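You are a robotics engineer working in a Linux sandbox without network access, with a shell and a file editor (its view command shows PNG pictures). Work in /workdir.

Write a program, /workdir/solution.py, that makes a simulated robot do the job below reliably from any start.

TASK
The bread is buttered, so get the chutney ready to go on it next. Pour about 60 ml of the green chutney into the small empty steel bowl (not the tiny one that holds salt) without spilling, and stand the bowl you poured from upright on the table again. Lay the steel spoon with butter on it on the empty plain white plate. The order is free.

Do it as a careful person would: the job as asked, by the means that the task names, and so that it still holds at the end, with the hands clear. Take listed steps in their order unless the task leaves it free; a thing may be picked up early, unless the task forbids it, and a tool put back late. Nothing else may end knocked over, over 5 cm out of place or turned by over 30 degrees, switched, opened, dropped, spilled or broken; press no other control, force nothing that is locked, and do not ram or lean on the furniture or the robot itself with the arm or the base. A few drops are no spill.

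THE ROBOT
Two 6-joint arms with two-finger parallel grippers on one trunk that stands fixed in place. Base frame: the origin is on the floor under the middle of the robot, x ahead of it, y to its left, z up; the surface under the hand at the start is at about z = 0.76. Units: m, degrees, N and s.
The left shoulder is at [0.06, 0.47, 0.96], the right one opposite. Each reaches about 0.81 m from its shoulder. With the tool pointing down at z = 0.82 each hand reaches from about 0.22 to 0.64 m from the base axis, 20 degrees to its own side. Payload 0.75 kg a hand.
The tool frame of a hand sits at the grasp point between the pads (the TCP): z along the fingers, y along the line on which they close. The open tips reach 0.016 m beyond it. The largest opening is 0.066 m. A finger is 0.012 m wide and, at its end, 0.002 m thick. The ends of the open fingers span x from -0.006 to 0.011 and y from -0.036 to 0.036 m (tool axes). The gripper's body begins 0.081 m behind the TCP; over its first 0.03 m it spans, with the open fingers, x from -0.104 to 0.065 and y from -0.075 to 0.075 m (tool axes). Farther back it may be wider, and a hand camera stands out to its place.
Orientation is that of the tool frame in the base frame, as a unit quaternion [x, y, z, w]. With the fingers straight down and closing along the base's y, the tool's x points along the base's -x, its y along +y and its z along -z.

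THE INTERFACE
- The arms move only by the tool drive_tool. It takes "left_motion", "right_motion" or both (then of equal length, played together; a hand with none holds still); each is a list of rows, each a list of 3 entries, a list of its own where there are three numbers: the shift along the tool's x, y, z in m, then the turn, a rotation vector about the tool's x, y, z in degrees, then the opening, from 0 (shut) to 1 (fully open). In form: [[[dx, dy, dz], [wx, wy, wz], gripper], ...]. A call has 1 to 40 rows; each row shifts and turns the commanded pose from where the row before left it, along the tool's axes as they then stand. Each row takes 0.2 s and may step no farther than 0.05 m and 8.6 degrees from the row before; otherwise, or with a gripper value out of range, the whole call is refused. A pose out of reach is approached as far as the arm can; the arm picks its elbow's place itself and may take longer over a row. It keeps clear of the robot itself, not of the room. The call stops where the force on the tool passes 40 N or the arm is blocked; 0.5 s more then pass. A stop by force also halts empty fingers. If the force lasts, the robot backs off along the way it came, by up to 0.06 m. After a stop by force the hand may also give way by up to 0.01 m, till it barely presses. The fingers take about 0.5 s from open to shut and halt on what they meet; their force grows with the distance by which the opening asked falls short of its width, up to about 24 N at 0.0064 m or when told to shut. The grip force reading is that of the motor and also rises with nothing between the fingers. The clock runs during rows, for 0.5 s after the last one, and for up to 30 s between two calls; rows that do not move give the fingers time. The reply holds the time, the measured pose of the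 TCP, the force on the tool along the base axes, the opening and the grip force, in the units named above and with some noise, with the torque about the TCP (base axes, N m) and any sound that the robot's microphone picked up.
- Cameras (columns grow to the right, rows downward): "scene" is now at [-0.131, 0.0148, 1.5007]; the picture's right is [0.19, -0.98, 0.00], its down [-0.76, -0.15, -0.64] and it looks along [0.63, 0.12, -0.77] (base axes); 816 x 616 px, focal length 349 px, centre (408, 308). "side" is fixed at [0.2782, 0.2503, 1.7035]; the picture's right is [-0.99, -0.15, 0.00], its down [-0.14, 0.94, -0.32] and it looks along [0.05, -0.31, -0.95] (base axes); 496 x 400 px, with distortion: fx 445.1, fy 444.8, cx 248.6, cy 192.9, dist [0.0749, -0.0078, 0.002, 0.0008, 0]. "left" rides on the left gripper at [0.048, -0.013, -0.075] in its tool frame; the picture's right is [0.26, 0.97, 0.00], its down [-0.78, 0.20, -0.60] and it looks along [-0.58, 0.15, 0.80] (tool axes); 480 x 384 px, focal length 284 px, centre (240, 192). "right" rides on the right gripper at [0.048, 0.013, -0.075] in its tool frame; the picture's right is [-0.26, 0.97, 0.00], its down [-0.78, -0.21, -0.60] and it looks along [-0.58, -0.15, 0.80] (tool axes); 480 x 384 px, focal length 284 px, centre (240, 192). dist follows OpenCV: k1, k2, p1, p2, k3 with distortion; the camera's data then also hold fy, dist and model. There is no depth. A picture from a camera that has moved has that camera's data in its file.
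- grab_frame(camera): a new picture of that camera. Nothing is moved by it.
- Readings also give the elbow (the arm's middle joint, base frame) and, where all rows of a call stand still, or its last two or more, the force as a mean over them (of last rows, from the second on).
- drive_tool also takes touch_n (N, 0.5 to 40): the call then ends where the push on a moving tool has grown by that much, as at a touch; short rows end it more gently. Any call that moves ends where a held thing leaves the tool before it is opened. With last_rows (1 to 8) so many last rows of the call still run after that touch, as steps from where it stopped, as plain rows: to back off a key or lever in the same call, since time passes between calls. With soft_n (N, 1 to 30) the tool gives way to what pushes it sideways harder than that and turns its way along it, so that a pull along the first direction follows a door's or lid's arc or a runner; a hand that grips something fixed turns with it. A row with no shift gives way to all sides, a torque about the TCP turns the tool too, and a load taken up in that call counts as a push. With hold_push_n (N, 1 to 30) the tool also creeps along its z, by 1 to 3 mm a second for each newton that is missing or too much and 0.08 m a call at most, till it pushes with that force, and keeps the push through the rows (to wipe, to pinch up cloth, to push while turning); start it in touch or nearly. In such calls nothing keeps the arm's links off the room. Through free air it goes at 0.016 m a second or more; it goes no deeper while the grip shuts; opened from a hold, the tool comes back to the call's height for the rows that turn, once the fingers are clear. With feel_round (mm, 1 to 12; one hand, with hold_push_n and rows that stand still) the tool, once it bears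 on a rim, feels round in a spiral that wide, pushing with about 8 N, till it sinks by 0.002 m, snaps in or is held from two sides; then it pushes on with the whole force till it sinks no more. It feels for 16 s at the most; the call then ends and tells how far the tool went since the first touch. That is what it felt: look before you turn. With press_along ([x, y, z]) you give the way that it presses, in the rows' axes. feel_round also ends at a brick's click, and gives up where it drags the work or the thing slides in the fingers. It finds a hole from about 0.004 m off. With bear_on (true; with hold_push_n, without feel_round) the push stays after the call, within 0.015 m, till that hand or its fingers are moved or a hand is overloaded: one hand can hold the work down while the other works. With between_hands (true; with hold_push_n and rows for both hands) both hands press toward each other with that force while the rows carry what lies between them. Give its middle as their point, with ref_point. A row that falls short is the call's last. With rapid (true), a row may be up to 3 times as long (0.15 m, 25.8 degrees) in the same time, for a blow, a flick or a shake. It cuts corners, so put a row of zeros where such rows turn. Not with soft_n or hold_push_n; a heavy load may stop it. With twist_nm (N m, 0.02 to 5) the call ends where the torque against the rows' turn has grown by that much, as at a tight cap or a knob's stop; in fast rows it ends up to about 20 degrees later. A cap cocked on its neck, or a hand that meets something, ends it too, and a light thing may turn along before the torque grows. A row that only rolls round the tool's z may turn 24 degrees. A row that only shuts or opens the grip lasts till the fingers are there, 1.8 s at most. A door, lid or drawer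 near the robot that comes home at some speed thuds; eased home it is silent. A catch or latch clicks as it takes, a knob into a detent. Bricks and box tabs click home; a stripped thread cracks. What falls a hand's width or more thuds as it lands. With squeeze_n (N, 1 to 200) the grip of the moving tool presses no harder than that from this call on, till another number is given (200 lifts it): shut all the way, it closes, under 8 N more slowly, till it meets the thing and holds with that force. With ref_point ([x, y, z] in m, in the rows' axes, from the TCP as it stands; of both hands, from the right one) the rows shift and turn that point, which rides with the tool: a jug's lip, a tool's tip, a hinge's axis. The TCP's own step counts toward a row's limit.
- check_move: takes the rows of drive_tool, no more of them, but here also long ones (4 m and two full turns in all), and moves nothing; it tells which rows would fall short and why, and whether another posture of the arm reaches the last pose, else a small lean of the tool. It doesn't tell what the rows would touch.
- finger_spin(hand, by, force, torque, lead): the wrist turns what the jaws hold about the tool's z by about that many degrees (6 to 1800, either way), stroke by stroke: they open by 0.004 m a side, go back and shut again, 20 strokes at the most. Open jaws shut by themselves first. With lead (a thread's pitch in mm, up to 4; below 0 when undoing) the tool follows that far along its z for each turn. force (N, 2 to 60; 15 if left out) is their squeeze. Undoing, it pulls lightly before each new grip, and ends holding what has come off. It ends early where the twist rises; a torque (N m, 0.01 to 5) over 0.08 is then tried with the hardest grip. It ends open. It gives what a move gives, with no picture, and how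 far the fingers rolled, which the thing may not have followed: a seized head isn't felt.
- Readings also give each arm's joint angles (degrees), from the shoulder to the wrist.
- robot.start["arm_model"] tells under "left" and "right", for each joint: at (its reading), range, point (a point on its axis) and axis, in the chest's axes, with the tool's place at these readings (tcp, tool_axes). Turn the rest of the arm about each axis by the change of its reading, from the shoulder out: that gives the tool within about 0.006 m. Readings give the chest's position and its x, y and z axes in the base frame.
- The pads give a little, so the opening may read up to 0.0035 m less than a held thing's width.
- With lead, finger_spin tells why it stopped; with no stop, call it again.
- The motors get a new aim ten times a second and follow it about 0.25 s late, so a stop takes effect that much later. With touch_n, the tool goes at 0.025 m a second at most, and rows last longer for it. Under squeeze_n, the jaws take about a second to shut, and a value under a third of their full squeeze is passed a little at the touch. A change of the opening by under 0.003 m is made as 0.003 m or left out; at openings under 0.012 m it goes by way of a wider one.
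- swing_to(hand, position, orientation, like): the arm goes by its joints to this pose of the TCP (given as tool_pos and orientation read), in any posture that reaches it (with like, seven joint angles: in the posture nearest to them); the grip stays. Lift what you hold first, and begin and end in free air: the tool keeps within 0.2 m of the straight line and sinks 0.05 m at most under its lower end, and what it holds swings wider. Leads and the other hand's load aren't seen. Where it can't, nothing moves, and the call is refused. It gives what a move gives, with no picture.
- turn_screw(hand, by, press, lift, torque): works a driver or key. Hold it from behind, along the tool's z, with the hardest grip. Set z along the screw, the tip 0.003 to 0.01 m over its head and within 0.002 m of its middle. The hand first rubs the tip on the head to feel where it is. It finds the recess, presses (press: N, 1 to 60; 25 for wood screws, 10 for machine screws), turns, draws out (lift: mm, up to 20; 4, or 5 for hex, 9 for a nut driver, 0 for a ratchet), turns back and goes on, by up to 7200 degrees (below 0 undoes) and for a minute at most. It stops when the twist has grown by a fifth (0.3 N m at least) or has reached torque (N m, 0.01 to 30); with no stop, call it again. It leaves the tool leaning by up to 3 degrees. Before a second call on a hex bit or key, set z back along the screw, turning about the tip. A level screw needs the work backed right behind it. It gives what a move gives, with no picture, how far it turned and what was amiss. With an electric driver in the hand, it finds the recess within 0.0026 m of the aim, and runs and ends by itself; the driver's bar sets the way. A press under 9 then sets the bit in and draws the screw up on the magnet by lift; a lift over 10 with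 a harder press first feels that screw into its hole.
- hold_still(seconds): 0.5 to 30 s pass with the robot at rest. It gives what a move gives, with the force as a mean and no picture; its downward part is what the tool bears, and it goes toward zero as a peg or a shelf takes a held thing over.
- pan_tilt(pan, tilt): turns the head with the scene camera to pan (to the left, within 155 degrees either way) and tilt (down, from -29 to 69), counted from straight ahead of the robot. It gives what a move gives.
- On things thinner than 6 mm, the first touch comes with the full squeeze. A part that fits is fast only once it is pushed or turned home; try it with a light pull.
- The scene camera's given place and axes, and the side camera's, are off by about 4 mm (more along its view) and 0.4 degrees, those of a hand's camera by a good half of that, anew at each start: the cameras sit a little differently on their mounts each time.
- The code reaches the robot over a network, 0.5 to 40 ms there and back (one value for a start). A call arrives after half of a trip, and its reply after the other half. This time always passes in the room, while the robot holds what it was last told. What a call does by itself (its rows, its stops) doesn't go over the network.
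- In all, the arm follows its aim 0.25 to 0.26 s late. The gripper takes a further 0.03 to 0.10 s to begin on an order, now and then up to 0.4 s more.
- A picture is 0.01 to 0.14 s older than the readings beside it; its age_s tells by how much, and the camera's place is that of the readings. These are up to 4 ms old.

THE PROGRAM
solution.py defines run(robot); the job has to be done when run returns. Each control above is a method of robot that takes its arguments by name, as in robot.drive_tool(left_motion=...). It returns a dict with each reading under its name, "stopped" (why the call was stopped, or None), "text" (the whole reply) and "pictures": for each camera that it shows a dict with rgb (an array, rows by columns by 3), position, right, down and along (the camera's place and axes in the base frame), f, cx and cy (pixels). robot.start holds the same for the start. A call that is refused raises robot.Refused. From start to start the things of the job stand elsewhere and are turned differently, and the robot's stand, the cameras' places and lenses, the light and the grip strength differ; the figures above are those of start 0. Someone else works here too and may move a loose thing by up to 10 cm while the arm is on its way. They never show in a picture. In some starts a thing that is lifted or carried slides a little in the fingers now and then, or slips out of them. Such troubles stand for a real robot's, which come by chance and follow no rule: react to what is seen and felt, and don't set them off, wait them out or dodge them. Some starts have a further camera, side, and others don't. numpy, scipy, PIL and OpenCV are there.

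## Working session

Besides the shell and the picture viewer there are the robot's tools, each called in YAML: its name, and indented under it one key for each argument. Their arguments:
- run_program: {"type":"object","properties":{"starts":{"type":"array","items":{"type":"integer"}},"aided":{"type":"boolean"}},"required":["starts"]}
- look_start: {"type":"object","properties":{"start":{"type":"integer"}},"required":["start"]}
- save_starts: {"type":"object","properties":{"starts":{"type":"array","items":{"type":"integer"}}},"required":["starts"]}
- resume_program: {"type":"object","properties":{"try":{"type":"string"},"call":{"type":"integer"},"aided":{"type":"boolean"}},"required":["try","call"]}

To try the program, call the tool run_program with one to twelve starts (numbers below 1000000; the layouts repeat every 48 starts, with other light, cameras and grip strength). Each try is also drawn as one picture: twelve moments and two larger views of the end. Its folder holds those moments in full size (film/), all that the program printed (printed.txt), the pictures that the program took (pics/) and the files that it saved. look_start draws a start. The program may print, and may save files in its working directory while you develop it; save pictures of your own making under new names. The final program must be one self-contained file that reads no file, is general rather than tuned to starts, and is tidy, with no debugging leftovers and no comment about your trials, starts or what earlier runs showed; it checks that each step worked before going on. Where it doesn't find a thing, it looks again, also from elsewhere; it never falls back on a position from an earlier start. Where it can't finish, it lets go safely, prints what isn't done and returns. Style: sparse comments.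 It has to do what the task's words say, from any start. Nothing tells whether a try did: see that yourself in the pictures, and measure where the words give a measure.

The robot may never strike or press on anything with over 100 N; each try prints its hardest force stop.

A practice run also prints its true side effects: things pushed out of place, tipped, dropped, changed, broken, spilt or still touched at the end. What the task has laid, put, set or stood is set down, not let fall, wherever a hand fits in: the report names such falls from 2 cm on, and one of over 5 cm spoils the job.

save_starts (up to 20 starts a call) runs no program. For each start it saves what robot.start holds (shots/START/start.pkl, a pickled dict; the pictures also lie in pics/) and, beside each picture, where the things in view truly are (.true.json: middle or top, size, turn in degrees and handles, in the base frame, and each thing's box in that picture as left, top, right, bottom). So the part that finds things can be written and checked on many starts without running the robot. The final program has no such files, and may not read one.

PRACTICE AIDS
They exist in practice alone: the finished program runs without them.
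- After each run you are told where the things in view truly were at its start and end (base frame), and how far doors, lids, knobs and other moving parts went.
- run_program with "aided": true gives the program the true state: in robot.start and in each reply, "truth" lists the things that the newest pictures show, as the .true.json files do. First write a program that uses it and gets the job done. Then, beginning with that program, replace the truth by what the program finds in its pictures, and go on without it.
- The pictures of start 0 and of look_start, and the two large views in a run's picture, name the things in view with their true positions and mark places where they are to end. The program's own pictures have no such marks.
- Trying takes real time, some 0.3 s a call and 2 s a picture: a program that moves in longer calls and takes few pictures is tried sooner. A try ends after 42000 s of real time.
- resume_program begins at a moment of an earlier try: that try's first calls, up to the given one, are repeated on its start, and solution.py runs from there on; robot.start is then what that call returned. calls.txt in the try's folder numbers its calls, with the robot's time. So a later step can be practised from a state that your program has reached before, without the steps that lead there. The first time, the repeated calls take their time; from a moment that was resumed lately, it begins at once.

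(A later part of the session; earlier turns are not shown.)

```bash
cd /workdir && cat src/p5_job.py
```

```text
# ---------------------------------------------------------------- the job

HEAD_VIEWS = ((0, 52), (20, 56), (-20, 56), (0, 42))
SPOON_WIDTHS, RIM_WIDTHS = (0.0048, 0.022), (0.0018, 0.011)
# The chutney falls in lumps, and the last of them while its bowl is being righted.
NEARLY_ML, ENOUGH_ML, LEAST_ML = WANTED_ML - 7, WANTED_ML - 5, WANTED_ML - 12
SLID_WIDTH, SLID_PIXELS = 0.0005, 22
TRIES, DRAINING_LOOKS = 8, 10


def true(name, seen=None):  #D
    t = TRUTH.get(name)  #D
    if t: print('   true', name, t['centre'], 'tilt', t['tilt'], 'yaw', t['yaw'], '' if seen is None else np.round(1e3 * (seen - t['centre']), 1))  #D


def holds(arm, widths):
    return widths[0] < arm.width() < widths[1]


def check_hold(arm, widths, thing):
    if not holds(arm, widths):
        raise Setback(f"the {thing} is not in the {arm.hand} hand")


def set_down(arm, way, widths, press=True):
    """Takes what the hand holds along the way to its end, lowers it till it stands, and lets go."""
    for _ in range(3):
        if not holds(arm, widths):
            break
        try:
            nearest = np.argmin([np.dot(gap(arm.pose(), T), (1, 0.002)) for T in way])
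            arm.trace(way[min(nearest + 1, len(way) - 1):])
            arm.settle(way[-1], 0.005)
            break
        except Setback as setback:
            print(setback)
    if press and holds(arm, widths):
        z0 = arm.read()[2, 3]  #D
        arm.touch_down()
        print('   touch_down', round(1e3 * (arm.read()[2, 3] - z0), 1))  #D
    arm.grip(0.5)
    arm.trace([shifted(withdrawn(arm.pose(), 0.02), 0.01 * UP), shifted(withdrawn(arm.pose(), 0.03), 0.04 * UP)], 0.008)


def standing_bowl(arm, bowl, expected):
    """Where the hand's camera sees the bowl, which has to be about where it was."""
    for _ in range(2):
        camera = arm.look()
        centre, normal, share = fit_rim(camera, bowl, expected)
        if VERBOSE: print('bowl', arm.hand, bowl.radius, centre, normal, round(share, 2), 'expected', expected)  #D
        leeway = 0.03 + 0.15 * np.linalg.norm(expected - camera.position)
        if share > 0.3 and normal[2] > 0.98 and np.linalg.norm(centre - expected) < leeway:
            return arm.level_by(centre, normal)
    raise Setback("a bowl is not where it was")


def lowest_point(bowl):
    return bowl[:3, 3] - SOURCE.radius * unit(UP - bowl[:3, 2] * bowl[2, 2])


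class Hold:
    """How the chutney bowl sits in the fingers, as they feel it and as their camera sees it."""

    def __init__(self, arm):
        check_hold(arm, RIM_WIDTHS, "chutney bowl")
        self.arm, self.width, self.patch, self.shift = arm, arm.width(), green_patch(arm.look()), 0.0

    def firm(self):
        return abs(self.arm.width() - self.width) <= SLID_WIDTH and self.shift <= SLID_PIXELS

    def check(self):
        self.shift = patch_shift(self.patch, green_patch(self.arm.look()))
        print('HOLD', self.width, self.arm.width(), 'px', round(self.shift, 1), 'area', self.patch.sum(), 'tilt', TRUTH.get('steel bowl of green chutney', {}).get('tilt'))  #D
        if not self.firm():
            raise Setback("the chutney bowl has slid in the fingers")


class Pour:
    """One hand tilts the chutney bowl while the other hand's camera guides its lip and gauges the level."""

    def __init__(self, plan, dip, shift, level):
        self.plan, self.arm, self.grasp = plan, plan.arm, plan.grasp
        self.dip, self.shift, self.level = dip, shift, level
        self.tilt, self.width, self.draining = 0.0, 0.0, 0

    def enough(self):
        return self.level >= (ENOUGH_ML if self.draining < DRAINING_LOOKS else LEAST_ML)

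    def held(self):
        return self.arm.pose() @ np.linalg.inv(self.grasp)

    def wanted(self, tilt):
        return pouring(self.arm, self.dip, self.plan.direction, tilt)

    def slid(self):
        return abs(self.arm.width() - self.width) > SLID_WIDTH

    def tilt_to(self, tilt, degrees):
        tilts = np.linspace(self.tilt, tilt, max(2, int(abs(tilt - self.tilt) / degrees) + 1))[1:]
        self.arm.trace(self.wanted(tilts) @ self.grasp)
        self.tilt = tilt

    def look(self):
        check_hold(self.arm, RIM_WIDTHS, "chutney bowl")
        camera = self.plan.eye.look()
        camera.position += self.shift
        centre, _, share = fit_rim(camera, DIP, self.dip, search=8)
        LOG.append(dict(tilt=self.tilt, position=camera.position, axes=camera.axes, rgb=camera.rgb.astype(np.uint8), f=camera.focal, c=camera.centre, held=self.held(), grasp=self.grasp, dip=self.dip, tool=self.arm.pose(), hand=self.arm.hand, direction=self.plan.direction, truth=dict(TRUTH), time=self.arm.reading['time_s']))  #D
        print('LOOK', len(LOG) - 1, 'tilt', round(self.tilt, 1), 'dip', round(share, 2), np.round(1e3 * (centre - self.dip), 1), end=' ')  #D
        if 'steel bowl of green chutney' in TRUTH and self.tilt:  #D
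            tt = TRUTH['steel bowl of green chutney']; tn = (yaw(azimuth(self.held()[:3, 2])) @ nod(tt['tilt']))[:, 2]  #D
            tl = lowest_point(frame(tt['centre'] + 0.022 * tn, between(UP, tn))) - TRUTH['small steel dip bowl']['centre'] - 0.018 * UP  #D
            print('true tilt', tt['tilt'], 'lip', np.round(1e3 * tl @ yaw(self.plan.direction)), end=' ')  #D
        print('w', self.arm.width(), 'model', np.round(1e3 * (lowest_point(self.held()) - self.dip) @ yaw(self.plan.direction)) if self.tilt else '')  #D
        if share < 0.2 or np.linalg.norm(camera.pixels(centre) - camera.pixels(self.dip)) > 5:
            raise Setback("the empty bowl is not where it was")
        # The watching arm creeps a little.
        camera.position = self.dip - unit(centre - camera.position) * np.linalg.norm(self.dip - camera.position)
        return camera

    def sight(self, tilt, farthest):
        """Finds how the bowl truly hangs at this tilt. True if that is as it was thought."""
        self.tilt_to(tilt, 2)
        slid, held, self.width = self.slid(), self.held(), self.arm.width()
        centre, normal, share = fit_rim(self.look(), SOURCE, held[:3, 3], held[:3, 2], lifted=True)
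        seen = frame(centre, between(held[:3, 2], normal) @ held[:3, :3])
        far, angle = gap(held, seen)
        print('   held', round(share, 2), 'off', np.round(1e3 * (lowest_point(seen) - lowest_point(held)) @ yaw(self.plan.direction), 1), 'angle', round(angle, 1), 'tilt', round(np.degrees(np.arccos(normal[2])), 1))  #D
        if share < 0.38 or far > farthest or angle > 30:
            if slid:
                raise Setback("the chutney bowl has swung in the fingers")
            return False
        self.grasp = np.linalg.inv(seen) @ self.arm.pose()
        return far < 0.006 and angle < 4

    def aim(self):
        self.sight(FIRST_LOOK, 0.07)
        if not any(self.sight(AIMED, 0.07) for _ in range(4)):
            raise Setback("the lip of the chutney bowl could not be brought over the other bowl")
        if not self.level:
            self.sight(LAST_LOOK, 0.012)

    def gauge(self):
        level = poured_ml(self.look(), self.dip, pouring_balls(self.arm, self.grasp, self.held()))
        print('   ML', level and round(level, 1), round(LINE[2], 2))  #D
        if level is not None:
            self.level = level
        return level is not None

    def fill(self, tilt, goal):
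        """Tilts on in small steps till the goal is reached, the level is lost from sight, the bowl slides or is drained."""
        blind = 0
        while self.draining < DRAINING_LOOKS:
            before = self.level
            if tilt > self.plan.steepest:
                self.draining += 1
                self.tilt_to(self.plan.steepest - 8, 4)
            self.tilt_to(min(tilt, self.plan.steepest), 4 if self.draining else 1)
            if self.slid():
                break
            self.arm.wait(2.5 if self.level < 36 or self.draining else 1.2)
            blind = 0 if self.gauge() else blind + 1
            if self.level >= goal or blind > 2 or self.slid():
                break
            aside = apart(lowest_point(self.held()), lowest_point(self.wanted(self.tilt)))
            running = self.level > max(before + 3.5, 20)
            tilt += 0.3 if running or aside > 0.007 else float(np.interp(self.level, (20, 40), (3, 1.2)))
        return self.tilt

    def run(self):
        self.width = self.arm.width()
        try:
            self.aim()
            tilt = LAST_LOOK + 3
            for _ in range(5):
                tilt = self.fill(tilt, max(NEARLY_ML, self.level + 3))
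                self.tilt_to(AIMED, 2)
                self.arm.wait(8)
                self.gauge()
                if self.enough() or self.draining >= DRAINING_LOOKS:
                    return
                if self.slid():
                    self.aim()
                    tilt -= 10
                tilt = max(tilt - 6, LAST_LOOK + 3)
        finally:
            if holds(self.arm, RIM_WIDTHS):
                self.tilt_to(0, 2)


class Job:
    def __init__(self, robot):
        self.robot, self.arms, self.scene = robot, [Arm(robot, hand) for hand in HANDS], None
        self.poured, self.filled, self.setbacks = 0.0, False, 0

    def other(self, arm):
        return self.arms[arm is self.arms[0]]

    def travel(self, arm, T):
        arm.travel(T, self.scene, self.other(arm))

    def park(self, waist=0):
        for arm in sorted(self.arms, key=lambda arm: -arm.pose()[2, 3]):
            arm.park(self.scene, self.other(arm), waist)

    def survey(self, *wanted):
        for waist in (0, -40):
            self.park(waist)
            for pan, tilt in HEAD_VIEWS:
                self.robot.pan_tilt(pan=pan, tilt=tilt)
                scene = Scene(snapshot(self.robot, "scene"), self.setbacks)
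                if all(getattr(scene, name) is not None for name in wanted):
                    self.scene = scene
                    return scene
        raise Setback("not found: " + ", ".join(name for name in wanted if getattr(scene, name) is None))

    def check_places(self, *names):
        camera = snapshot(self.robot, "scene")
        for name in names:
            if getattr(self.scene, name) is not None and self.scene.vacated(name, camera):
                raise Setback(f"the {name} has been moved")

    def spoon_step(self):
        """True if the spoon is seen to lie on the plate; else it is moved."""
        scene = self.survey("spoon", "plate")
        true('steel butter spoon', scene.spoon[:3, 3]); true('side plate', scene.plate)  #D
        middle, bowl = place(scene.spoon, [[0, 0, 0], [0.056, 0, 0]])
        if apart(middle, scene.plate) < 0.068 and apart(bowl, scene.plate) < 0.08:
            return True
        plan = plan_spoon(self.arms, scene)
        if not plan:
            raise Setback("no hand reaches the spoon and the plate")
        print('spoon plan', plan.arm.hand, round(plan.score, 1), 'grasp', plan.grasp[:3, 3], plan.grasp[:3, 2], 'rest', plan.path[-1, :3, 3], round(azimuth(plan.path[-1, :3, 0])))  #D
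        arm, trail = plan.arm, plan.path @ plan.grasp
        self.take_spoon(arm, plan.grasp)
        way = [*trail[::-1], shifted(arm.pose(), SPOON_LIFT * UP)]
        try:
            check_hold(arm, SPOON_WIDTHS, "spoon")
            arm.rise(SPOON_LIFT)
            check_hold(arm, SPOON_WIDTHS, "spoon")
            arm.trace(trail, 0.025, 6)
            check_hold(arm, SPOON_WIDTHS, "spoon")
            self.check_places("plate")
            true('steel butter spoon', plan.path[-1, :3, 3])  #D
            way = trail[-1:]
        finally:
            set_down(arm, [*way, shifted(way[-1], (0.012 - SPOON_LIFT) * UP)], SPOON_WIDTHS)
        return False

    def take_spoon(self, arm, grasp):
        spoon = self.scene.spoon
        arm.opening = 0.65
        self.travel(arm, shifted(spoon @ grasp, SPOON_LIFT * UP))
        self.check_places("spoon", "plate", "source", "dip")
        for height in (0.03, 0.016):
            seen = spoon_near(arm.look(), spoon, self.scene.plate, 10, 0.14)
            if seen is None:
                raise Setback("the spoon is not where it was")
            aside = (place(seen, [grasp[:3, 3]]) - place(spoon, [grasp[:3, 3]]))[0] @ spoon[:3, 1]
            if VERBOSE: print('aside', round(aside, 4), 'along', round((seen - spoon)[:3, 3] @ spoon[:3, 0], 4))  #D
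            spoon = shifted(spoon, aside * spoon[:3, 1])
            arm.settle(shifted(spoon @ grasp, height * UP), 0.004)
        arm.touch_down()
        arm.grip(0)

    def chutney_step(self):
        """True if the chutney has been poured and its bowl is seen to stand; else it is poured or brought within reach."""
        scene = self.survey("source", "dip")
        true('steel bowl of green chutney', scene.source); true('small steel dip bowl', scene.dip)  #D
        if self.filled:
            return True
        plan = plan_chutney(self.arms, scene)
        if not plan:
            raise Setback("no hand can pour from where the bowls stand")
        print('chutney plan', plan.arm.hand, round(plan.score, 1), *(('dir', plan.direction, plan.parts) if plan.eye else ('relay', plan.path[-1, :3, 3])))  #D
        arm, pour = plan.arm, self.post_lookout(plan) if plan.eye else None
        start = self.take_bowl(arm, plan.start, plan.grasp)
        fading = np.linspace(1, 0, len(plan.path))[:, None]
        trail = shifted(plan.path, fading * (start - plan.start)[:3, 3]) @ plan.grasp
        way, hold = trail[::-1], None
        try:
            hold = Hold(arm)
            arm.trace(trail[:1], 0.006)
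            hold.check()
            if pour:
                pour.look()
            for stretch in np.array_split(trail[1:], 1 + len(trail) // 6):
                arm.trace(stretch)
                hold.check()
            if pour:
                pour.run()
            else:
                way = trail
        finally:
            if pour:
                self.poured, self.filled = pour.level, pour.enough()
                pickle.dump(LOG, open('log.pkl', 'wb'))  #D
            # A bowl that has slid hangs lower, and pressing on its rim would tip it.
            low = frame(at_height(way[-1][:3, 3], (start @ plan.grasp)[2, 3] + 0.009), way[-1][:3, :3])
            set_down(arm, [*way, low], RIM_WIDTHS, press=hold and hold.firm())
        if pour:
            plan.eye.rise(0.04)
        return False

    def post_lookout(self, plan):
        eye, dip = plan.eye, self.scene.dip
        self.travel(eye, shifted(plan.lookout, 0.04 * UP))
        eye.trace([plan.lookout])
        eye.trace([shifted(plan.lookout, standing_bowl(eye, DIP, dip) - dip)])
        return Pour(plan, dip, dip - standing_bowl(eye, DIP, dip), self.poured)

    def take_bowl(self, arm, start, grasp):
        arm.opening = 0.55
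        self.travel(arm, withdrawn(start @ grasp, BOWL_HOVER))
        self.check_places("source", "dip", "plate")
        for height in (0.035, 0):
            start = frame(standing_bowl(arm, SOURCE, start[:3, 3]), start[:3, :3])
            true('steel bowl of green chutney', start[:3, 3] - 0.022 * UP)  #D
            arm.settle(withdrawn(start @ grasp, height), 0.0025 if height == 0 else 0.006, 0.008)
        arm.grip(0)
        return start


import pickle; LOG = []  #D


def run(robot):
    job = Job(robot)
    steps = {"the spoon is not on the plate": job.spoon_step, "the chutney is not poured": job.chutney_step}
    for undone, step in list(steps.items()):
        job.setbacks = 0
        for _ in range(TRIES):
            try:
                if step():
                    del steps[undone]
                    break
            except Setback as setback:
                print(setback)
                job.setbacks += 1
    job.park()
    print("Not done: " + "; ".join(steps) if steps else f"Done: about {job.poured:.0f} ml poured.")
```

```bash
cd /workdir && cat src/p1_base.py src/p2_sight.py
```

```text
"""Lay the butter spoon on the white plate and pour about 60 ml of chutney into the empty steel bowl."""
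import itertools
from types import SimpleNamespace

import cv2
import numpy as np
from scipy.ndimage import distance_transform_edt, map_coordinates, maximum_filter1d
from scipy.optimize import least_squares
from scipy.spatial.transform import Rotation

UP = np.array([0.0, 0.0, 1.0])
FLAT = np.array([1.0, 1.0, 0.0])
TABLE = 0.76
HANDS = ("right", "left")
SIDE = {"right": 1, "left": -1}
OTHER = {"right": "left", "left": "right"}

# Round things: outer radius, height of the rim, depth of the inner floor.
SOURCE = SimpleNamespace(radius=0.0495, height=0.044, floor=0.038)
DIP = SimpleNamespace(radius=0.0388, height=0.036, floor=0.030)
PLATE = SimpleNamespace(radius=0.0993, height=0.020)
# Both bowls' wall: share of the radius against share of the height below the rim.
WALL = ([0, 0.05, 0.2, 0.39, 0.45, 0.64, 0.83, 1], [0.95, 0.915, 0.907, 0.895, 0.885, 0.84, 0.763, 0.66])
WANTED_ML = 60.0
VERBOSE, TRUTH = True, {}  #D
np.set_printoptions(precision=4, suppress=True, linewidth=200)  #D


class Setback(Exception):
    """A step did not work; the scene has to be looked at again."""


# ---------------------------------------------------------------- geometry

def unit(v):
    return np.asarray(v, float) / np.linalg.norm(v)


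def turn(axis, degrees):
    K, a = np.cross(np.eye(3), unit(axis)), np.radians(degrees)[..., None, None]
    return np.eye(3) + np.sin(a) * K + (1 - np.cos(a)) * (K @ K)


def yaw(degrees):
    return turn(UP, degrees)


def nod(degrees):
    return turn([0, 1, 0], degrees)


def rotvec(R):
    return Rotation.from_matrix(R).as_rotvec()


def heading(degrees):
    a = np.radians(degrees)
    return np.stack([np.cos(a), np.sin(a), 0 * a], -1)


def azimuth(v):
    return np.degrees(np.arctan2(v[..., 1], v[..., 0]))


def wrap(degrees):
    return (degrees + 180) % 360 - 180


def apart(a, b):
    return float(np.hypot(a[0] - b[0], a[1] - b[1]))


def at_height(p, z):
    return np.array([p[0], p[1], z])


def between(a, b):
    """The least rotation that takes direction a to direction b."""
    w = np.cross(a, b)
    return turn(w, np.degrees(np.arctan2(np.linalg.norm(w), a @ b))) if np.linalg.norm(w) > 1e-9 else np.eye(3)


def frame(p, R):
    T = np.zeros(np.broadcast_shapes(np.shape(p)[:-1], np.shape(R)[:-2]) + (4, 4))
    T[..., :3, :3], T[..., :3, 3], T[..., 3, 3] = R, p, 1
    return T


def shifted(T, v):
    return frame(T[..., :3, 3] + v, T[..., :3, :3])


def withdrawn(T, distance):
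    return shifted(T, -distance * T[..., :3, 2])


def place(T, points):
    return np.asarray(points) @ np.swapaxes(T[..., :3, :3], -1, -2) + T[..., None, :3, 3]


def gap(A, B):
    """Distance and angle between two poses."""
    return np.linalg.norm(B[:3, 3] - A[:3, 3]), np.degrees(np.linalg.norm(rotvec(A[:3, :3].T @ B[:3, :3])))


def line(A, B, step=0.025, degrees=6.0):
    """Poses from A (left out) to B."""
    far, angle = gap(A, B)
    n = int(max(1, np.ceil(far / step), np.ceil(angle / degrees)))
    s = np.arange(1, n + 1)[:, None] / n
    R = A[:3, :3] @ Rotation.from_rotvec(s * rotvec(A[:3, :3].T @ B[:3, :3])).as_matrix()
    return frame(A[:3, 3] + s * (B[:3, 3] - A[:3, 3]), R)


def polyline(poses, step=0.025, degrees=6.0):
    return np.concatenate([line(a, b, step, degrees) for a, b in zip(poses, poses[1:])])


def fingers_down(direction, pitch):
    """Tool axes with the fingers swung by pitch from straight down toward the given azimuth."""
    return yaw(direction) @ nod(180 - np.asarray(pitch, float))


def wall_radius(bowl, depth):
    return bowl.radius * np.interp(np.asarray(depth) / bowl.height, *WALL)


def volume_ml(bowl, depth):
    """Content of a bowl that is filled to this depth below its rim."""
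    d = np.linspace(min(depth, bowl.floor), bowl.floor, 40)
    return float(np.mean(np.pi * wall_radius(bowl, d) ** 2) * (d[-1] - d[0]) * 1e6)


# ---------------------------------------------------------------- arms

UPPER_ARM, FOREARM, HAND_LENGTH, ELBOW_KINK = 0.3059, 0.300, 0.200, 11.31
# Balls that cover the hand behind its fingertips: x, y, z, radius in tool axes.
HAND_BALLS = np.array(
    [[0, y, -0.1, 0.026] for y in (-0.056, -0.028, 0, 0.028, 0.056)]
    + [[0.004, y, -0.058, 0.022] for y in (-0.032, 0.032)]
    + [[0.052, 0, -0.088, 0.018], [-0.045, 0, -0.125, 0.026], [-0.082, 0, -0.108, 0.032],
       [0, 0, -0.14, 0.036], [0, 0, -0.195, 0.04]])
FINGER_BALLS = np.array([[0.002, y, z, 0.014] for y in (-0.03, 0, 0.03) for z in (0.003, -0.025)])


class Kinematics:
    """Joints are waist, shoulder, elbow, forearm roll, wrist bend and hand roll, in degrees."""

    def __init__(self, hand, start):
        self.side = SIDE[hand]
        self.shoulder = np.array(start["arm_model"][hand]["point"][1]) + start["chest position"]
        picture, R = start["pictures"][hand], Rotation.from_quat(start[hand + "_orientation"]).as_matrix()
        self.lens = (np.array(picture["position"]) - start[hand + "_tool_pos"]) @ R
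        self.lens_axes = R.T @ np.transpose([picture[k] for k in ("right", "down", "along")])
        self.field = 0.92 * np.array([picture["cx"], picture["cy"]]) / picture["f"]

    def elbow(self, q):
        return self.shoulder + UPPER_ARM * (yaw(q[..., 0]) @ nod(q[..., 1] + ELBOW_KINK))[..., 2]

    def forward(self, q):
        F = yaw(q[..., 0]) @ nod(q[..., 1] + q[..., 2])
        R = F @ yaw(q[..., 3]) @ nod(q[..., 4]) @ yaw(q[..., 5])
        return frame(self.elbow(q) + FOREARM * F[..., 2] + HAND_LENGTH * R[..., 2], R)

    def inverse(self, T):
        """Joint angles with the wrist bent forward; the elbow is straight where T is out of reach."""
        w = T[..., :3, 3] - HAND_LENGTH * T[..., :3, 2] - self.shoulder
        bend = np.arccos(np.clip(((w ** 2).sum(-1) - UPPER_ARM ** 2 - FOREARM ** 2) / (2 * UPPER_ARM * FOREARM), -1, 1))
        upper = np.degrees(np.arctan2(np.hypot(w[..., 0], w[..., 1]), w[..., 2])
                           - np.arctan2(FOREARM * np.sin(bend), UPPER_ARM + FOREARM * np.cos(bend)))
        bend = np.degrees(bend)
        M = np.swapaxes(yaw(azimuth(w)) @ nod(upper + bend), -1, -2) @ T[..., :3, :3]
        wrist = np.degrees([np.arctan2(M[..., 1, 2], M[..., 0, 2]), np.arccos(np.clip(M[..., 2, 2], -1, 1)),
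                            np.arctan2(M[..., 2, 1], -M[..., 2, 0])])
        return np.stack([azimuth(w), upper - ELBOW_KINK, bend + ELBOW_KINK, *wrist], -1)

    def ease(self, T):
        """Degrees to spare in the tightest joint. A nearly straight elbow or wrist counts as a limit."""
        q = self.inverse(T)
        return np.min([120 - abs(q[..., 0]), 69 - q[..., 1], q[..., 1] + 60, (q[..., 2] - 42) / 2, 170 - q[..., 2],
                       165 - abs(q[..., 3]), q[..., 4] - 8, 120 - q[..., 4], 165 - abs(q[..., 5])], 0)

    def balls(self, T, fingers=False):
        """Centres and radii of the balls that cover hand and forearm."""
        own = np.vstack([HAND_BALLS, FINGER_BALLS]) if fingers else HAND_BALLS
        wrist = (T[..., :3, 3] - HAND_LENGTH * T[..., :3, 2])[..., None, :]
        along = np.array([[0.15], [0.32], [0.5], [0.7], [1.0]])
        forearm = wrist + along * (self.elbow(self.inverse(T))[..., None, :] - wrist)
        return np.concatenate([place(T, own[:, :3]), forearm], -2), np.r_[own[:, 3], np.full(len(along), 0.04)]

    def sees(self, T, points):
        """Whether the points are in the hand camera's picture and clear of the open fingers."""
        rays = (points - T[..., None, :3, 3]) @ T[..., :3, :3] - self.lens
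        crossing = self.lens + rays * self.lens[0] / np.maximum(-rays[..., :1], 1e-6)
        ahead = rays @ self.lens_axes
        return (abs(ahead[..., :2]) < self.field * ahead[..., 2:]).all(-1) & ((crossing[..., 2] > 0.024) | (abs(crossing[..., 1]) < 0.026))


import builtins  #D
def print(*a, **k):  #D
    if __name__ == 'full': return builtins.print(*a, **k)  #D
    with open('log.txt', 'a') as f: builtins.print(*a, **k, file=f)  #D
# ---------------------------------------------------------------- sight

CELL = 0.002
# The spoon's half width along its length, from the end of the handle to the tip.
SPOON_OUTLINE = ([-0.092, -0.085, -0.07, -0.04, -0.01, 0.015, 0.024, 0.035, 0.05, 0.065, 0.08, 0.092],
                 [0.004, 0.008, 0.009, 0.0075, 0.005, 0.004, 0.008, 0.017, 0.021, 0.0195, 0.013, 0.002])
SPOON_HEIGHT, BUTTER_AT, PLATE_WELL = 0.009, 0.07, 0.009


def ramp(x, low, high):
    return np.clip((x - low) / (high - low), 0, 1)


def sample(image, uv):
    return map_coordinates(image, [uv[..., 1], uv[..., 0]], order=1, cval=np.nan)


def circle(centre, normal, radius, n):
    return centre + radius * heading(np.arange(n) * 360 / n) @ between(UP, normal).T


def offsets(reach):
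    g = np.arange(-round(reach / CELL), round(reach / CELL) + 1) * CELL
    return np.meshgrid(g, g, indexing="ij")


def mean_under(image, mask):
    return cv2.filter2D(image, -1, (mask / mask.sum()).astype(np.float32), borderType=cv2.BORDER_REPLICATE)


class Camera:
    def __init__(self, picture):
        self.position = np.array(picture["position"], float)
        self.axes = Rotation.from_matrix(np.transpose([picture[k] for k in ("right", "down", "along")])).as_matrix()
        self.focal, self.centre = picture["f"], np.array([picture["cx"], picture["cy"]]) - 0.5
        self.rgb = np.asarray(picture["rgb"], np.float32)
        r, g, b = np.moveaxis(cv2.GaussianBlur(self.rgb, (0, 0), 0.7), -1, 0)
        self.red = (r - g) / (r + g + 20)
        self.green = (g - np.maximum(r, b)) / (g + 20)
        self.blue = (b - np.maximum(r, g)) / (b + 20)
        self.yellow = (np.minimum(r, g) - b - abs(r - g)) / (g + 20)
        self.light = np.maximum(r, np.maximum(g, b))
        self.wood = ramp(self.red, 0.06, 0.22)

    def pixels(self, points):
        q = (np.asarray(points) - self.position) @ self.axes
        return q[..., :2] / np.maximum(q[..., 2:], 1e-3) * self.focal + self.centre

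    def rays(self, uv):
        return np.concatenate([(uv - self.centre) / self.focal, np.ones_like(uv[..., :1])], -1) @ self.axes.T

    def hit(self, uv, point, normal):
        rays = self.rays(uv)
        return self.position + rays * ((point - self.position) @ normal / (rays @ normal))[..., None]

    def at(self, image, points):
        return sample(image, self.pixels(points))


class TopView:
    """A picture seen as if from straight above, over a rectangle of the table."""

    def __init__(self, camera, low, high):
        self.camera, self.low = camera, np.array(low[:2])
        self.x, self.y = np.meshgrid(np.arange(low[0], high[0], CELL), np.arange(low[1], high[1], CELL), indexing="ij")

    def of(self, image, z, unseen=0.5):
        uv = self.camera.pixels(np.stack([self.x, self.y, np.full_like(self.x, z)], -1)).astype(np.float32)
        return cv2.remap(image.astype(np.float32), uv, None, cv2.INTER_LINEAR, borderValue=unseen)

    def peak(self, score, z):
        i = np.unravel_index(np.argmax(score), score.shape)
        return float(score[i]), np.array([self.x[i], self.y[i], z])

    def near(self, point, radius):
        return np.hypot(self.x - point[0], self.y - point[1]) < radius

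    def relative_to(self, T):
        return np.moveaxis((np.stack([self.x, self.y], -1) - T[:2, 3]) @ T[:2, :2], -1, 0)

    def find_round(self, thing, filling=None):
        """The middle of the rim of a round thing, which shows as a disc of its size on the red wood."""
        z = TABLE + thing.height
        r = np.hypot(*offsets(thing.radius + 0.01)) - thing.radius
        wood = self.of(self.camera.wood, z)
        score = mean_under(wood, abs(r - 0.005) < 0.002) - mean_under(wood, abs(r + 0.003) < 0.002)
        score -= mean_under(wood, r < -0.005)
        if filling is not None:
            score -= 1 - ramp(mean_under(self.of(filling, z, 0), r < -0.012), 0.2, 0.7)
        score, middle = self.peak(score, z)
        if VERBOSE: print('round', thing.radius, round(score, 2), middle)  #D
        return middle if score > 0.5 else None

    def find_spoon(self, directions, plate, z=TABLE + SPOON_HEIGHT, least=0.55, within=True):
        """The pose of the spoon on the wood or on the plate, x toward its buttered tip."""
        camera = self.camera
        ground = self.of(np.where(camera.light < 30, 0.5, camera.wood), z)
        if plate is not None and (dish := self.near(plate, PLATE.radius + 0.004)).any():
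            light = self.of(camera.light, z)
            white = ramp(light / np.median(light[dish]), 0.65, 0.9) * (1 - self.of(ramp(camera.yellow, 0.05, 0.15), z))
            ground = np.maximum(ground, white * dish).astype(np.float32)
        butter = self.of(ramp(camera.yellow, 0.05, 0.2), z, 0)
        x, y = offsets(0.104)
        found = []
        for direction in directions:
            c, s, _ = heading(direction)
            u, v = c * x + s * y, c * y - s * x
            beyond = abs(v) - np.interp(u, *SPOON_OUTLINE)
            score = 0.3 * mean_under(butter, np.hypot(u - BUTTER_AT, v) < 0.012)
            for part in (abs(u + 0.038) < 0.052, abs(u - 0.056) < 0.034):
                score += 0.5 * (mean_under(ground, part & (abs(beyond - 0.006) < 0.003)) - mean_under(ground, part & (beyond < 0)))
            found.append((*self.peak(score * within, z), direction))
        score, middle, direction = max(found, key=lambda f: f[0])
        if VERBOSE: print('spoon score', round(score, 2), middle, direction)  #D
        return frame(middle, yaw(direction)) if score > least else None


def fit_rim(camera, bowl, centre, normal=UP, search=60, lifted=False):
    """Middle and axis of a bowl's rim near the given pose, and the share of it that was seen.

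    A standing bowl ends where the wood begins. Of the lifted one, the edge of its green inside is taken.
    """
    outside, radius = (1 - ramp(camera.green, 0, 0.3), wall_radius(bowl, 0.002)) if lifted else (ramp(camera.red, 0, 0.35), bowl.radius)
    # Ratios of colours tell an edge from a shadow, but only their plain difference puts it in the right place.
    contrast = cv2.GaussianBlur(camera.rgb[..., 2 if lifted else 0] - camera.rgb[..., 1], (0, 0), 0.5)
    around, filling = ramp(outside, 0.17, 0.63), ramp(camera.green, 0.06, 0.16) * (bowl is SOURCE)
    g = np.arange(-search, search + 1, 2.0)
    shifts = np.stack(np.meshgrid(g, g), -1).reshape(-1, 1, 2)
    fits = []
    for scale in (0.86, 0.93, 1, 1.07, 1.15):
        c = camera.position + (centre - camera.position) * scale
        outer, inner = (sample(around, camera.pixels(circle(c, normal, radius * k, 48)) + shifts) for k in (1.07, 0.94))
        score = np.nan_to_num(outer - inner).mean(1)
        score += 0.5 * np.nan_to_num(sample(filling, camera.pixels(circle(c, normal, radius * 0.7, 16)) + shifts)).mean(1)
        ray = unit(camera.rays(camera.pixels(c) + shifts[score.argmax(), 0]))
        guess = camera.position + ray * np.linalg.norm(c - camera.position)
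        fits += [snap_circle(camera, outside, contrast, radius, guess, normal, widths) for widths in ((12, 8, 5, 3, 2.5), (5, 3, 3, 2.5))]
    FITS[:] = fits  #D
    return max(fits, key=lambda fit: fit[2])


def snap_circle(camera, outside, contrast, radius, centre, normal, widths):
    """Draws a circle in space onto the edge near it, which is sought within ever fewer pixels."""
    x, across = np.r_[centre, 0, 0], between(UP, normal)[:, :2]

    def axis(x):
        return unit(normal + across @ x[3:])

    def misfit(x):
        spokes = camera.hit(edge, x[:3], axis(x)) - x[:3]
        on_rim = x[:3] + radius * spokes / np.linalg.norm(spokes, axis=1, keepdims=True)
        return np.r_[((camera.pixels(on_rim) - edge) * outward).sum(1), x[3:] / 0.1]

    for width in widths:
        uv = camera.pixels(circle(x[:3], axis(x), radius, 120))
        outward = (np.roll(uv, -1, 0) - np.roll(uv, 1, 0)) @ [[0, -1], [1, 0]]
        outward /= np.linalg.norm(outward, axis=1, keepdims=True) * np.sign(((uv - uv.mean(0)) * outward).sum())
        probes = uv[:, None] + np.arange(-width - 1.5, width + 1.51, 0.25)[:, None] * outward[:, None]
        profiles = sample(outside, probes)
        step = np.nan_to_num(profiles[:, 12:] - profiles[:, :-12])
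        seen = step.max(1) > 0.34
        if width <= 3:
            profiles = sample(contrast, probes)
            step = np.nan_to_num(profiles[:, 9:-3] - profiles[:, 3:-9])
        if seen.sum() < 15:
            return centre, normal, 0.0
        edge, outward = probes[np.arange(len(uv)), step.argmax(1) + 6][seen], outward[seen]
        fit = least_squares(misfit, x, loss="cauchy", f_scale=max(0.5, width / 6), x_scale=[1e-3] * 3 + [1e-2] * 2, ftol=1e-4)
        x = fit.x
    return x[:3], axis(x), float(np.exp(-(fit.fun[:-2] / 0.9) ** 2).sum() / len(uv))


FITS = []  #D


class Scene:
    """Where the things of the job stand, and how much room everything else leaves."""

    def __init__(self, camera, setbacks=0):
        self.setbacks = setbacks
        top = self.top = TopView(camera, (0.16, -0.7), (0.86, 0.7))
        self.source = top.find_round(SOURCE, ramp(camera.green, 0.08, 0.2))
        self.dip = top.find_round(DIP)
        self.plate = top.find_round(PLATE, (camera.light > 110) & (abs(camera.red) < 0.08) & (camera.yellow < 0.1))
        self.spoon = top.find_spoon(range(0, 360, 10), self.plate)
        if self.spoon is not None:
            z = TABLE + SPOON_HEIGHT + PLATE_WELL * (self.plate is not None and apart(self.spoon[:3, 3], self.plate) < PLATE.radius)
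            self.spoon = spoon_near(camera, frame(at_height(self.spoon[:3, 3], z), self.spoon[:3, :3]), self.plate, 8, 0.5)

        # One view gives no heights, so each kind of colour stands for the tallest thing that has it.
        wood_red = np.median(camera.red[camera.wood > 0.9]) if (camera.wood > 0.9).any() else 0.3
        kinds = [(camera.wood < 0.4, 0.02, 0.036, 0.024), (camera.blue > 0.25, 0.05, 0.075, 0.04),
                 ((camera.light < 70) & (camera.wood < 0.2), 0.09, 0.14, 0.09), (camera.red > wood_red + 0.16, 0.14, 0.21, 0.03)]
        own = top.x < 0.235
        for middle, thing in ((self.source, SOURCE), (self.dip, DIP), (self.plate, PLATE)):
            if middle is not None:
                own |= top.near(middle + (middle - camera.position) * FLAT * (thing.height - 0.02) / 0.72, thing.radius + 0.004)
        if self.spoon is not None:
            own |= top.near(place(self.spoon, [[0.056, 0, 0]])[0], 0.038)
        self.layers = []
        for colour, seen_at, height, least in kinds:
            mask = ((top.of(colour, TABLE + seen_at, 0) > 0.5) & ~own).astype(np.uint8)
            mask = cv2.morphologyEx(mask, cv2.MORPH_OPEN, (np.hypot(*offsets(least / 2)) <= least / 2).astype(np.uint8))
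            if mask.any():
                self.layers.append((TABLE + height, CELL * distance_transform_edt(mask == 0)))

    def whim(self, count):
        """Chance additions to so many scores, so that a way that has failed is not planned again and again."""
        return min(self.setbacks, 4) * np.random.default_rng(self.setbacks).uniform(-0.5, 0.5, count)

    def vacated(self, name, camera):
        """Whether a later picture shows bare wood where this thing stood."""
        top, at = self.top, getattr(self, name)
        if name == "spoon":
            u, v = top.relative_to(at)
            z, covered = at[2, 3], abs(v) < np.interp(u, *SPOON_OUTLINE, left=0, right=0)
        else:
            z, covered = at[2], top.near(at, {"source": SOURCE, "dip": DIP, "plate": PLATE}[name].radius)
        bared = covered & (top.of(top.camera.wood, z) < 0.2) & (top.of(camera.wood, z) > 0.8)
        print('   vacated', name, round(bared.sum() * CELL ** 2 * 1e4, 1), 'cm2')  #D
        return bared.sum() * CELL ** 2 > 4e-4

    def rounds(self, *left_out):
        """Middle of the top and radius of the things of the job, as far as they were found."""
        things = {"source": (self.source, SOURCE.radius), "dip": (self.dip, DIP.radius), "plate": (self.plate, PLATE.radius),
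                  "spoon": (None if self.spoon is None else place(self.spoon, [[0.058, 0, 0.012]])[0], 0.032)}
        return [thing for name, thing in things.items() if name not in left_out and thing[0] is not None]

    def columns(self, points, rounds):
        """The top of each obstacle and the points' distance from it along the table."""
        cell = np.clip(np.rint((points[..., :2] - self.top.low) / CELL).astype(int), 0, np.array(self.top.x.shape) - 1)
        return ([(height, distance[cell[..., 0], cell[..., 1]]) for height, distance in self.layers]
                + [(middle[2], np.linalg.norm((points - middle)[..., :2], axis=-1) - radius) for middle, radius in rounds])

    def bare(self, points, rounds):
        """How far the table is bare around each point."""
        return np.min([distance for _, distance in self.columns(points, rounds)] + [points[..., 0] - 0.25], 0)

    def room(self, centres, radii, rounds):
        """The least clearance of each set of balls."""
        free = centres[..., 2] - TABLE
        for height, distance in self.columns(centres, rounds):
            free = np.minimum(free, np.hypot(np.maximum(distance, 0), np.maximum(centres[..., 2] - height, 0)))
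        return (free - radii).min(-1)


def spoon_near(camera, guess, plate, degrees, least):
    top = TopView(camera, guess[:3, 3] - 0.16, guess[:3, 3] + 0.16)
    along, aside = abs(top.relative_to(guess))
    directions = azimuth(guess[:3, 0]) + np.arange(-degrees, degrees + 1, 2)
    return top.find_spoon(directions, plate, guess[2, 3], least, (along < 0.05) & (aside < 0.03))


def green_patch(camera):
    _, labels, stats, _ = cv2.connectedComponentsWithStats(cv2.morphologyEx((camera.green > 0.12).astype(np.uint8), cv2.MORPH_OPEN, np.ones((7, 7))))
    return labels == 1 + np.argmax(np.r_[stats[1:, cv2.CC_STAT_AREA], 0])


def patch_shift(a, b):
    """How many pixels the one patch lies from the other."""
    if not (a.any() and b.any()):
        return np.inf if (a | b).any() else 0.0
    return max(np.percentile(distance_transform_edt(~one)[other], 85) for one, other in ((a, b), (b, a)))


def hidden(eyes, points, balls):
    """For each eye and point, whether one of the balls is in between."""
    centres, radii = balls
    sights = points - eyes[:, None]
    length = np.linalg.norm(sights, axis=-1, keepdims=True)
    to_ball = centres - eyes[:, None]
    along = sights / length @ np.swapaxes(to_ball, -1, -2)
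    return (((to_ball ** 2).sum(-1)[:, None] - along ** 2 < radii ** 2) & (along > 0) & (along < length)).any(-1)


def poured_ml(camera, rim, in_the_way):
    """The chutney in the steel bowl, from the line on its wall where the dull mirror image meets the brighter surface."""
    angles = np.linspace(-75, 75, 51)
    depths = np.arange(0.003, DIP.floor + 0.004, 0.0004)
    wall = (rim + wall_radius(DIP, depths)[:, None, None] * heading(azimuth(rim - camera.position) + angles)
            - depths[:, None, None] * UP)
    seen = np.linalg.norm(camera.hit(camera.pixels(wall), rim, UP) - rim, axis=-1) < 0.9 * DIP.radius
    seen &= ~hidden(camera.position[None], wall.reshape(-1, 3), in_the_way).reshape(seen.shape)
    green = ramp(np.nan_to_num(camera.at(camera.green, wall)), 0.06, 0.16)
    if (green * seen).sum() < 0.1 * seen.sum():
        return 0.0
    # Against the light the surface begins with a glint, and the shade below that must not count as a second edge.
    glow = np.nan_to_num(camera.at(camera.rgb[..., 1], wall))
    glow[:4] = glow[4]
    glow, green = np.log(maximum_filter1d(glow, 13, 0, origin=6) + 10), maximum_filter1d(green, 15, 0, origin=-7)
    step = np.clip(glow[6:] - glow[:-6], 0, 0.3) * green[6:] * seen[6:] * seen[:-6]
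    step = cv2.GaussianBlur(step, (1, 0), 0, sigmaY=1.2)
    # The thick chutney lies as a heap, so its line may slope to the side and toward the camera.
    depth, aside, ahead = np.reshape(np.meshgrid(depths[3:-3], np.linspace(-0.009, 0.009, 19), np.linspace(-0.012, 0.006, 10)), (3, -1, 1))
    lines = depth + aside * np.sin(np.radians(angles)) + ahead * (np.cos(np.radians(angles)) - 0.5)
    cells = np.stack(np.broadcast_arrays(np.arange(len(angles)), (lines - depths[3]) / 0.0004), -1)
    strength = np.nan_to_num(sample(step, cells)).mean(1) * (1 - 18 * np.hypot(aside, ahead)[:, 0])
    best = strength.argmax()
    LINE[:] = [angles, lines[best], strength[best]]  #D
    return volume_ml(DIP, depth[best, 0]) if strength[best] > 0.035 else None


LINE = [0, 0, 0]  #D
```

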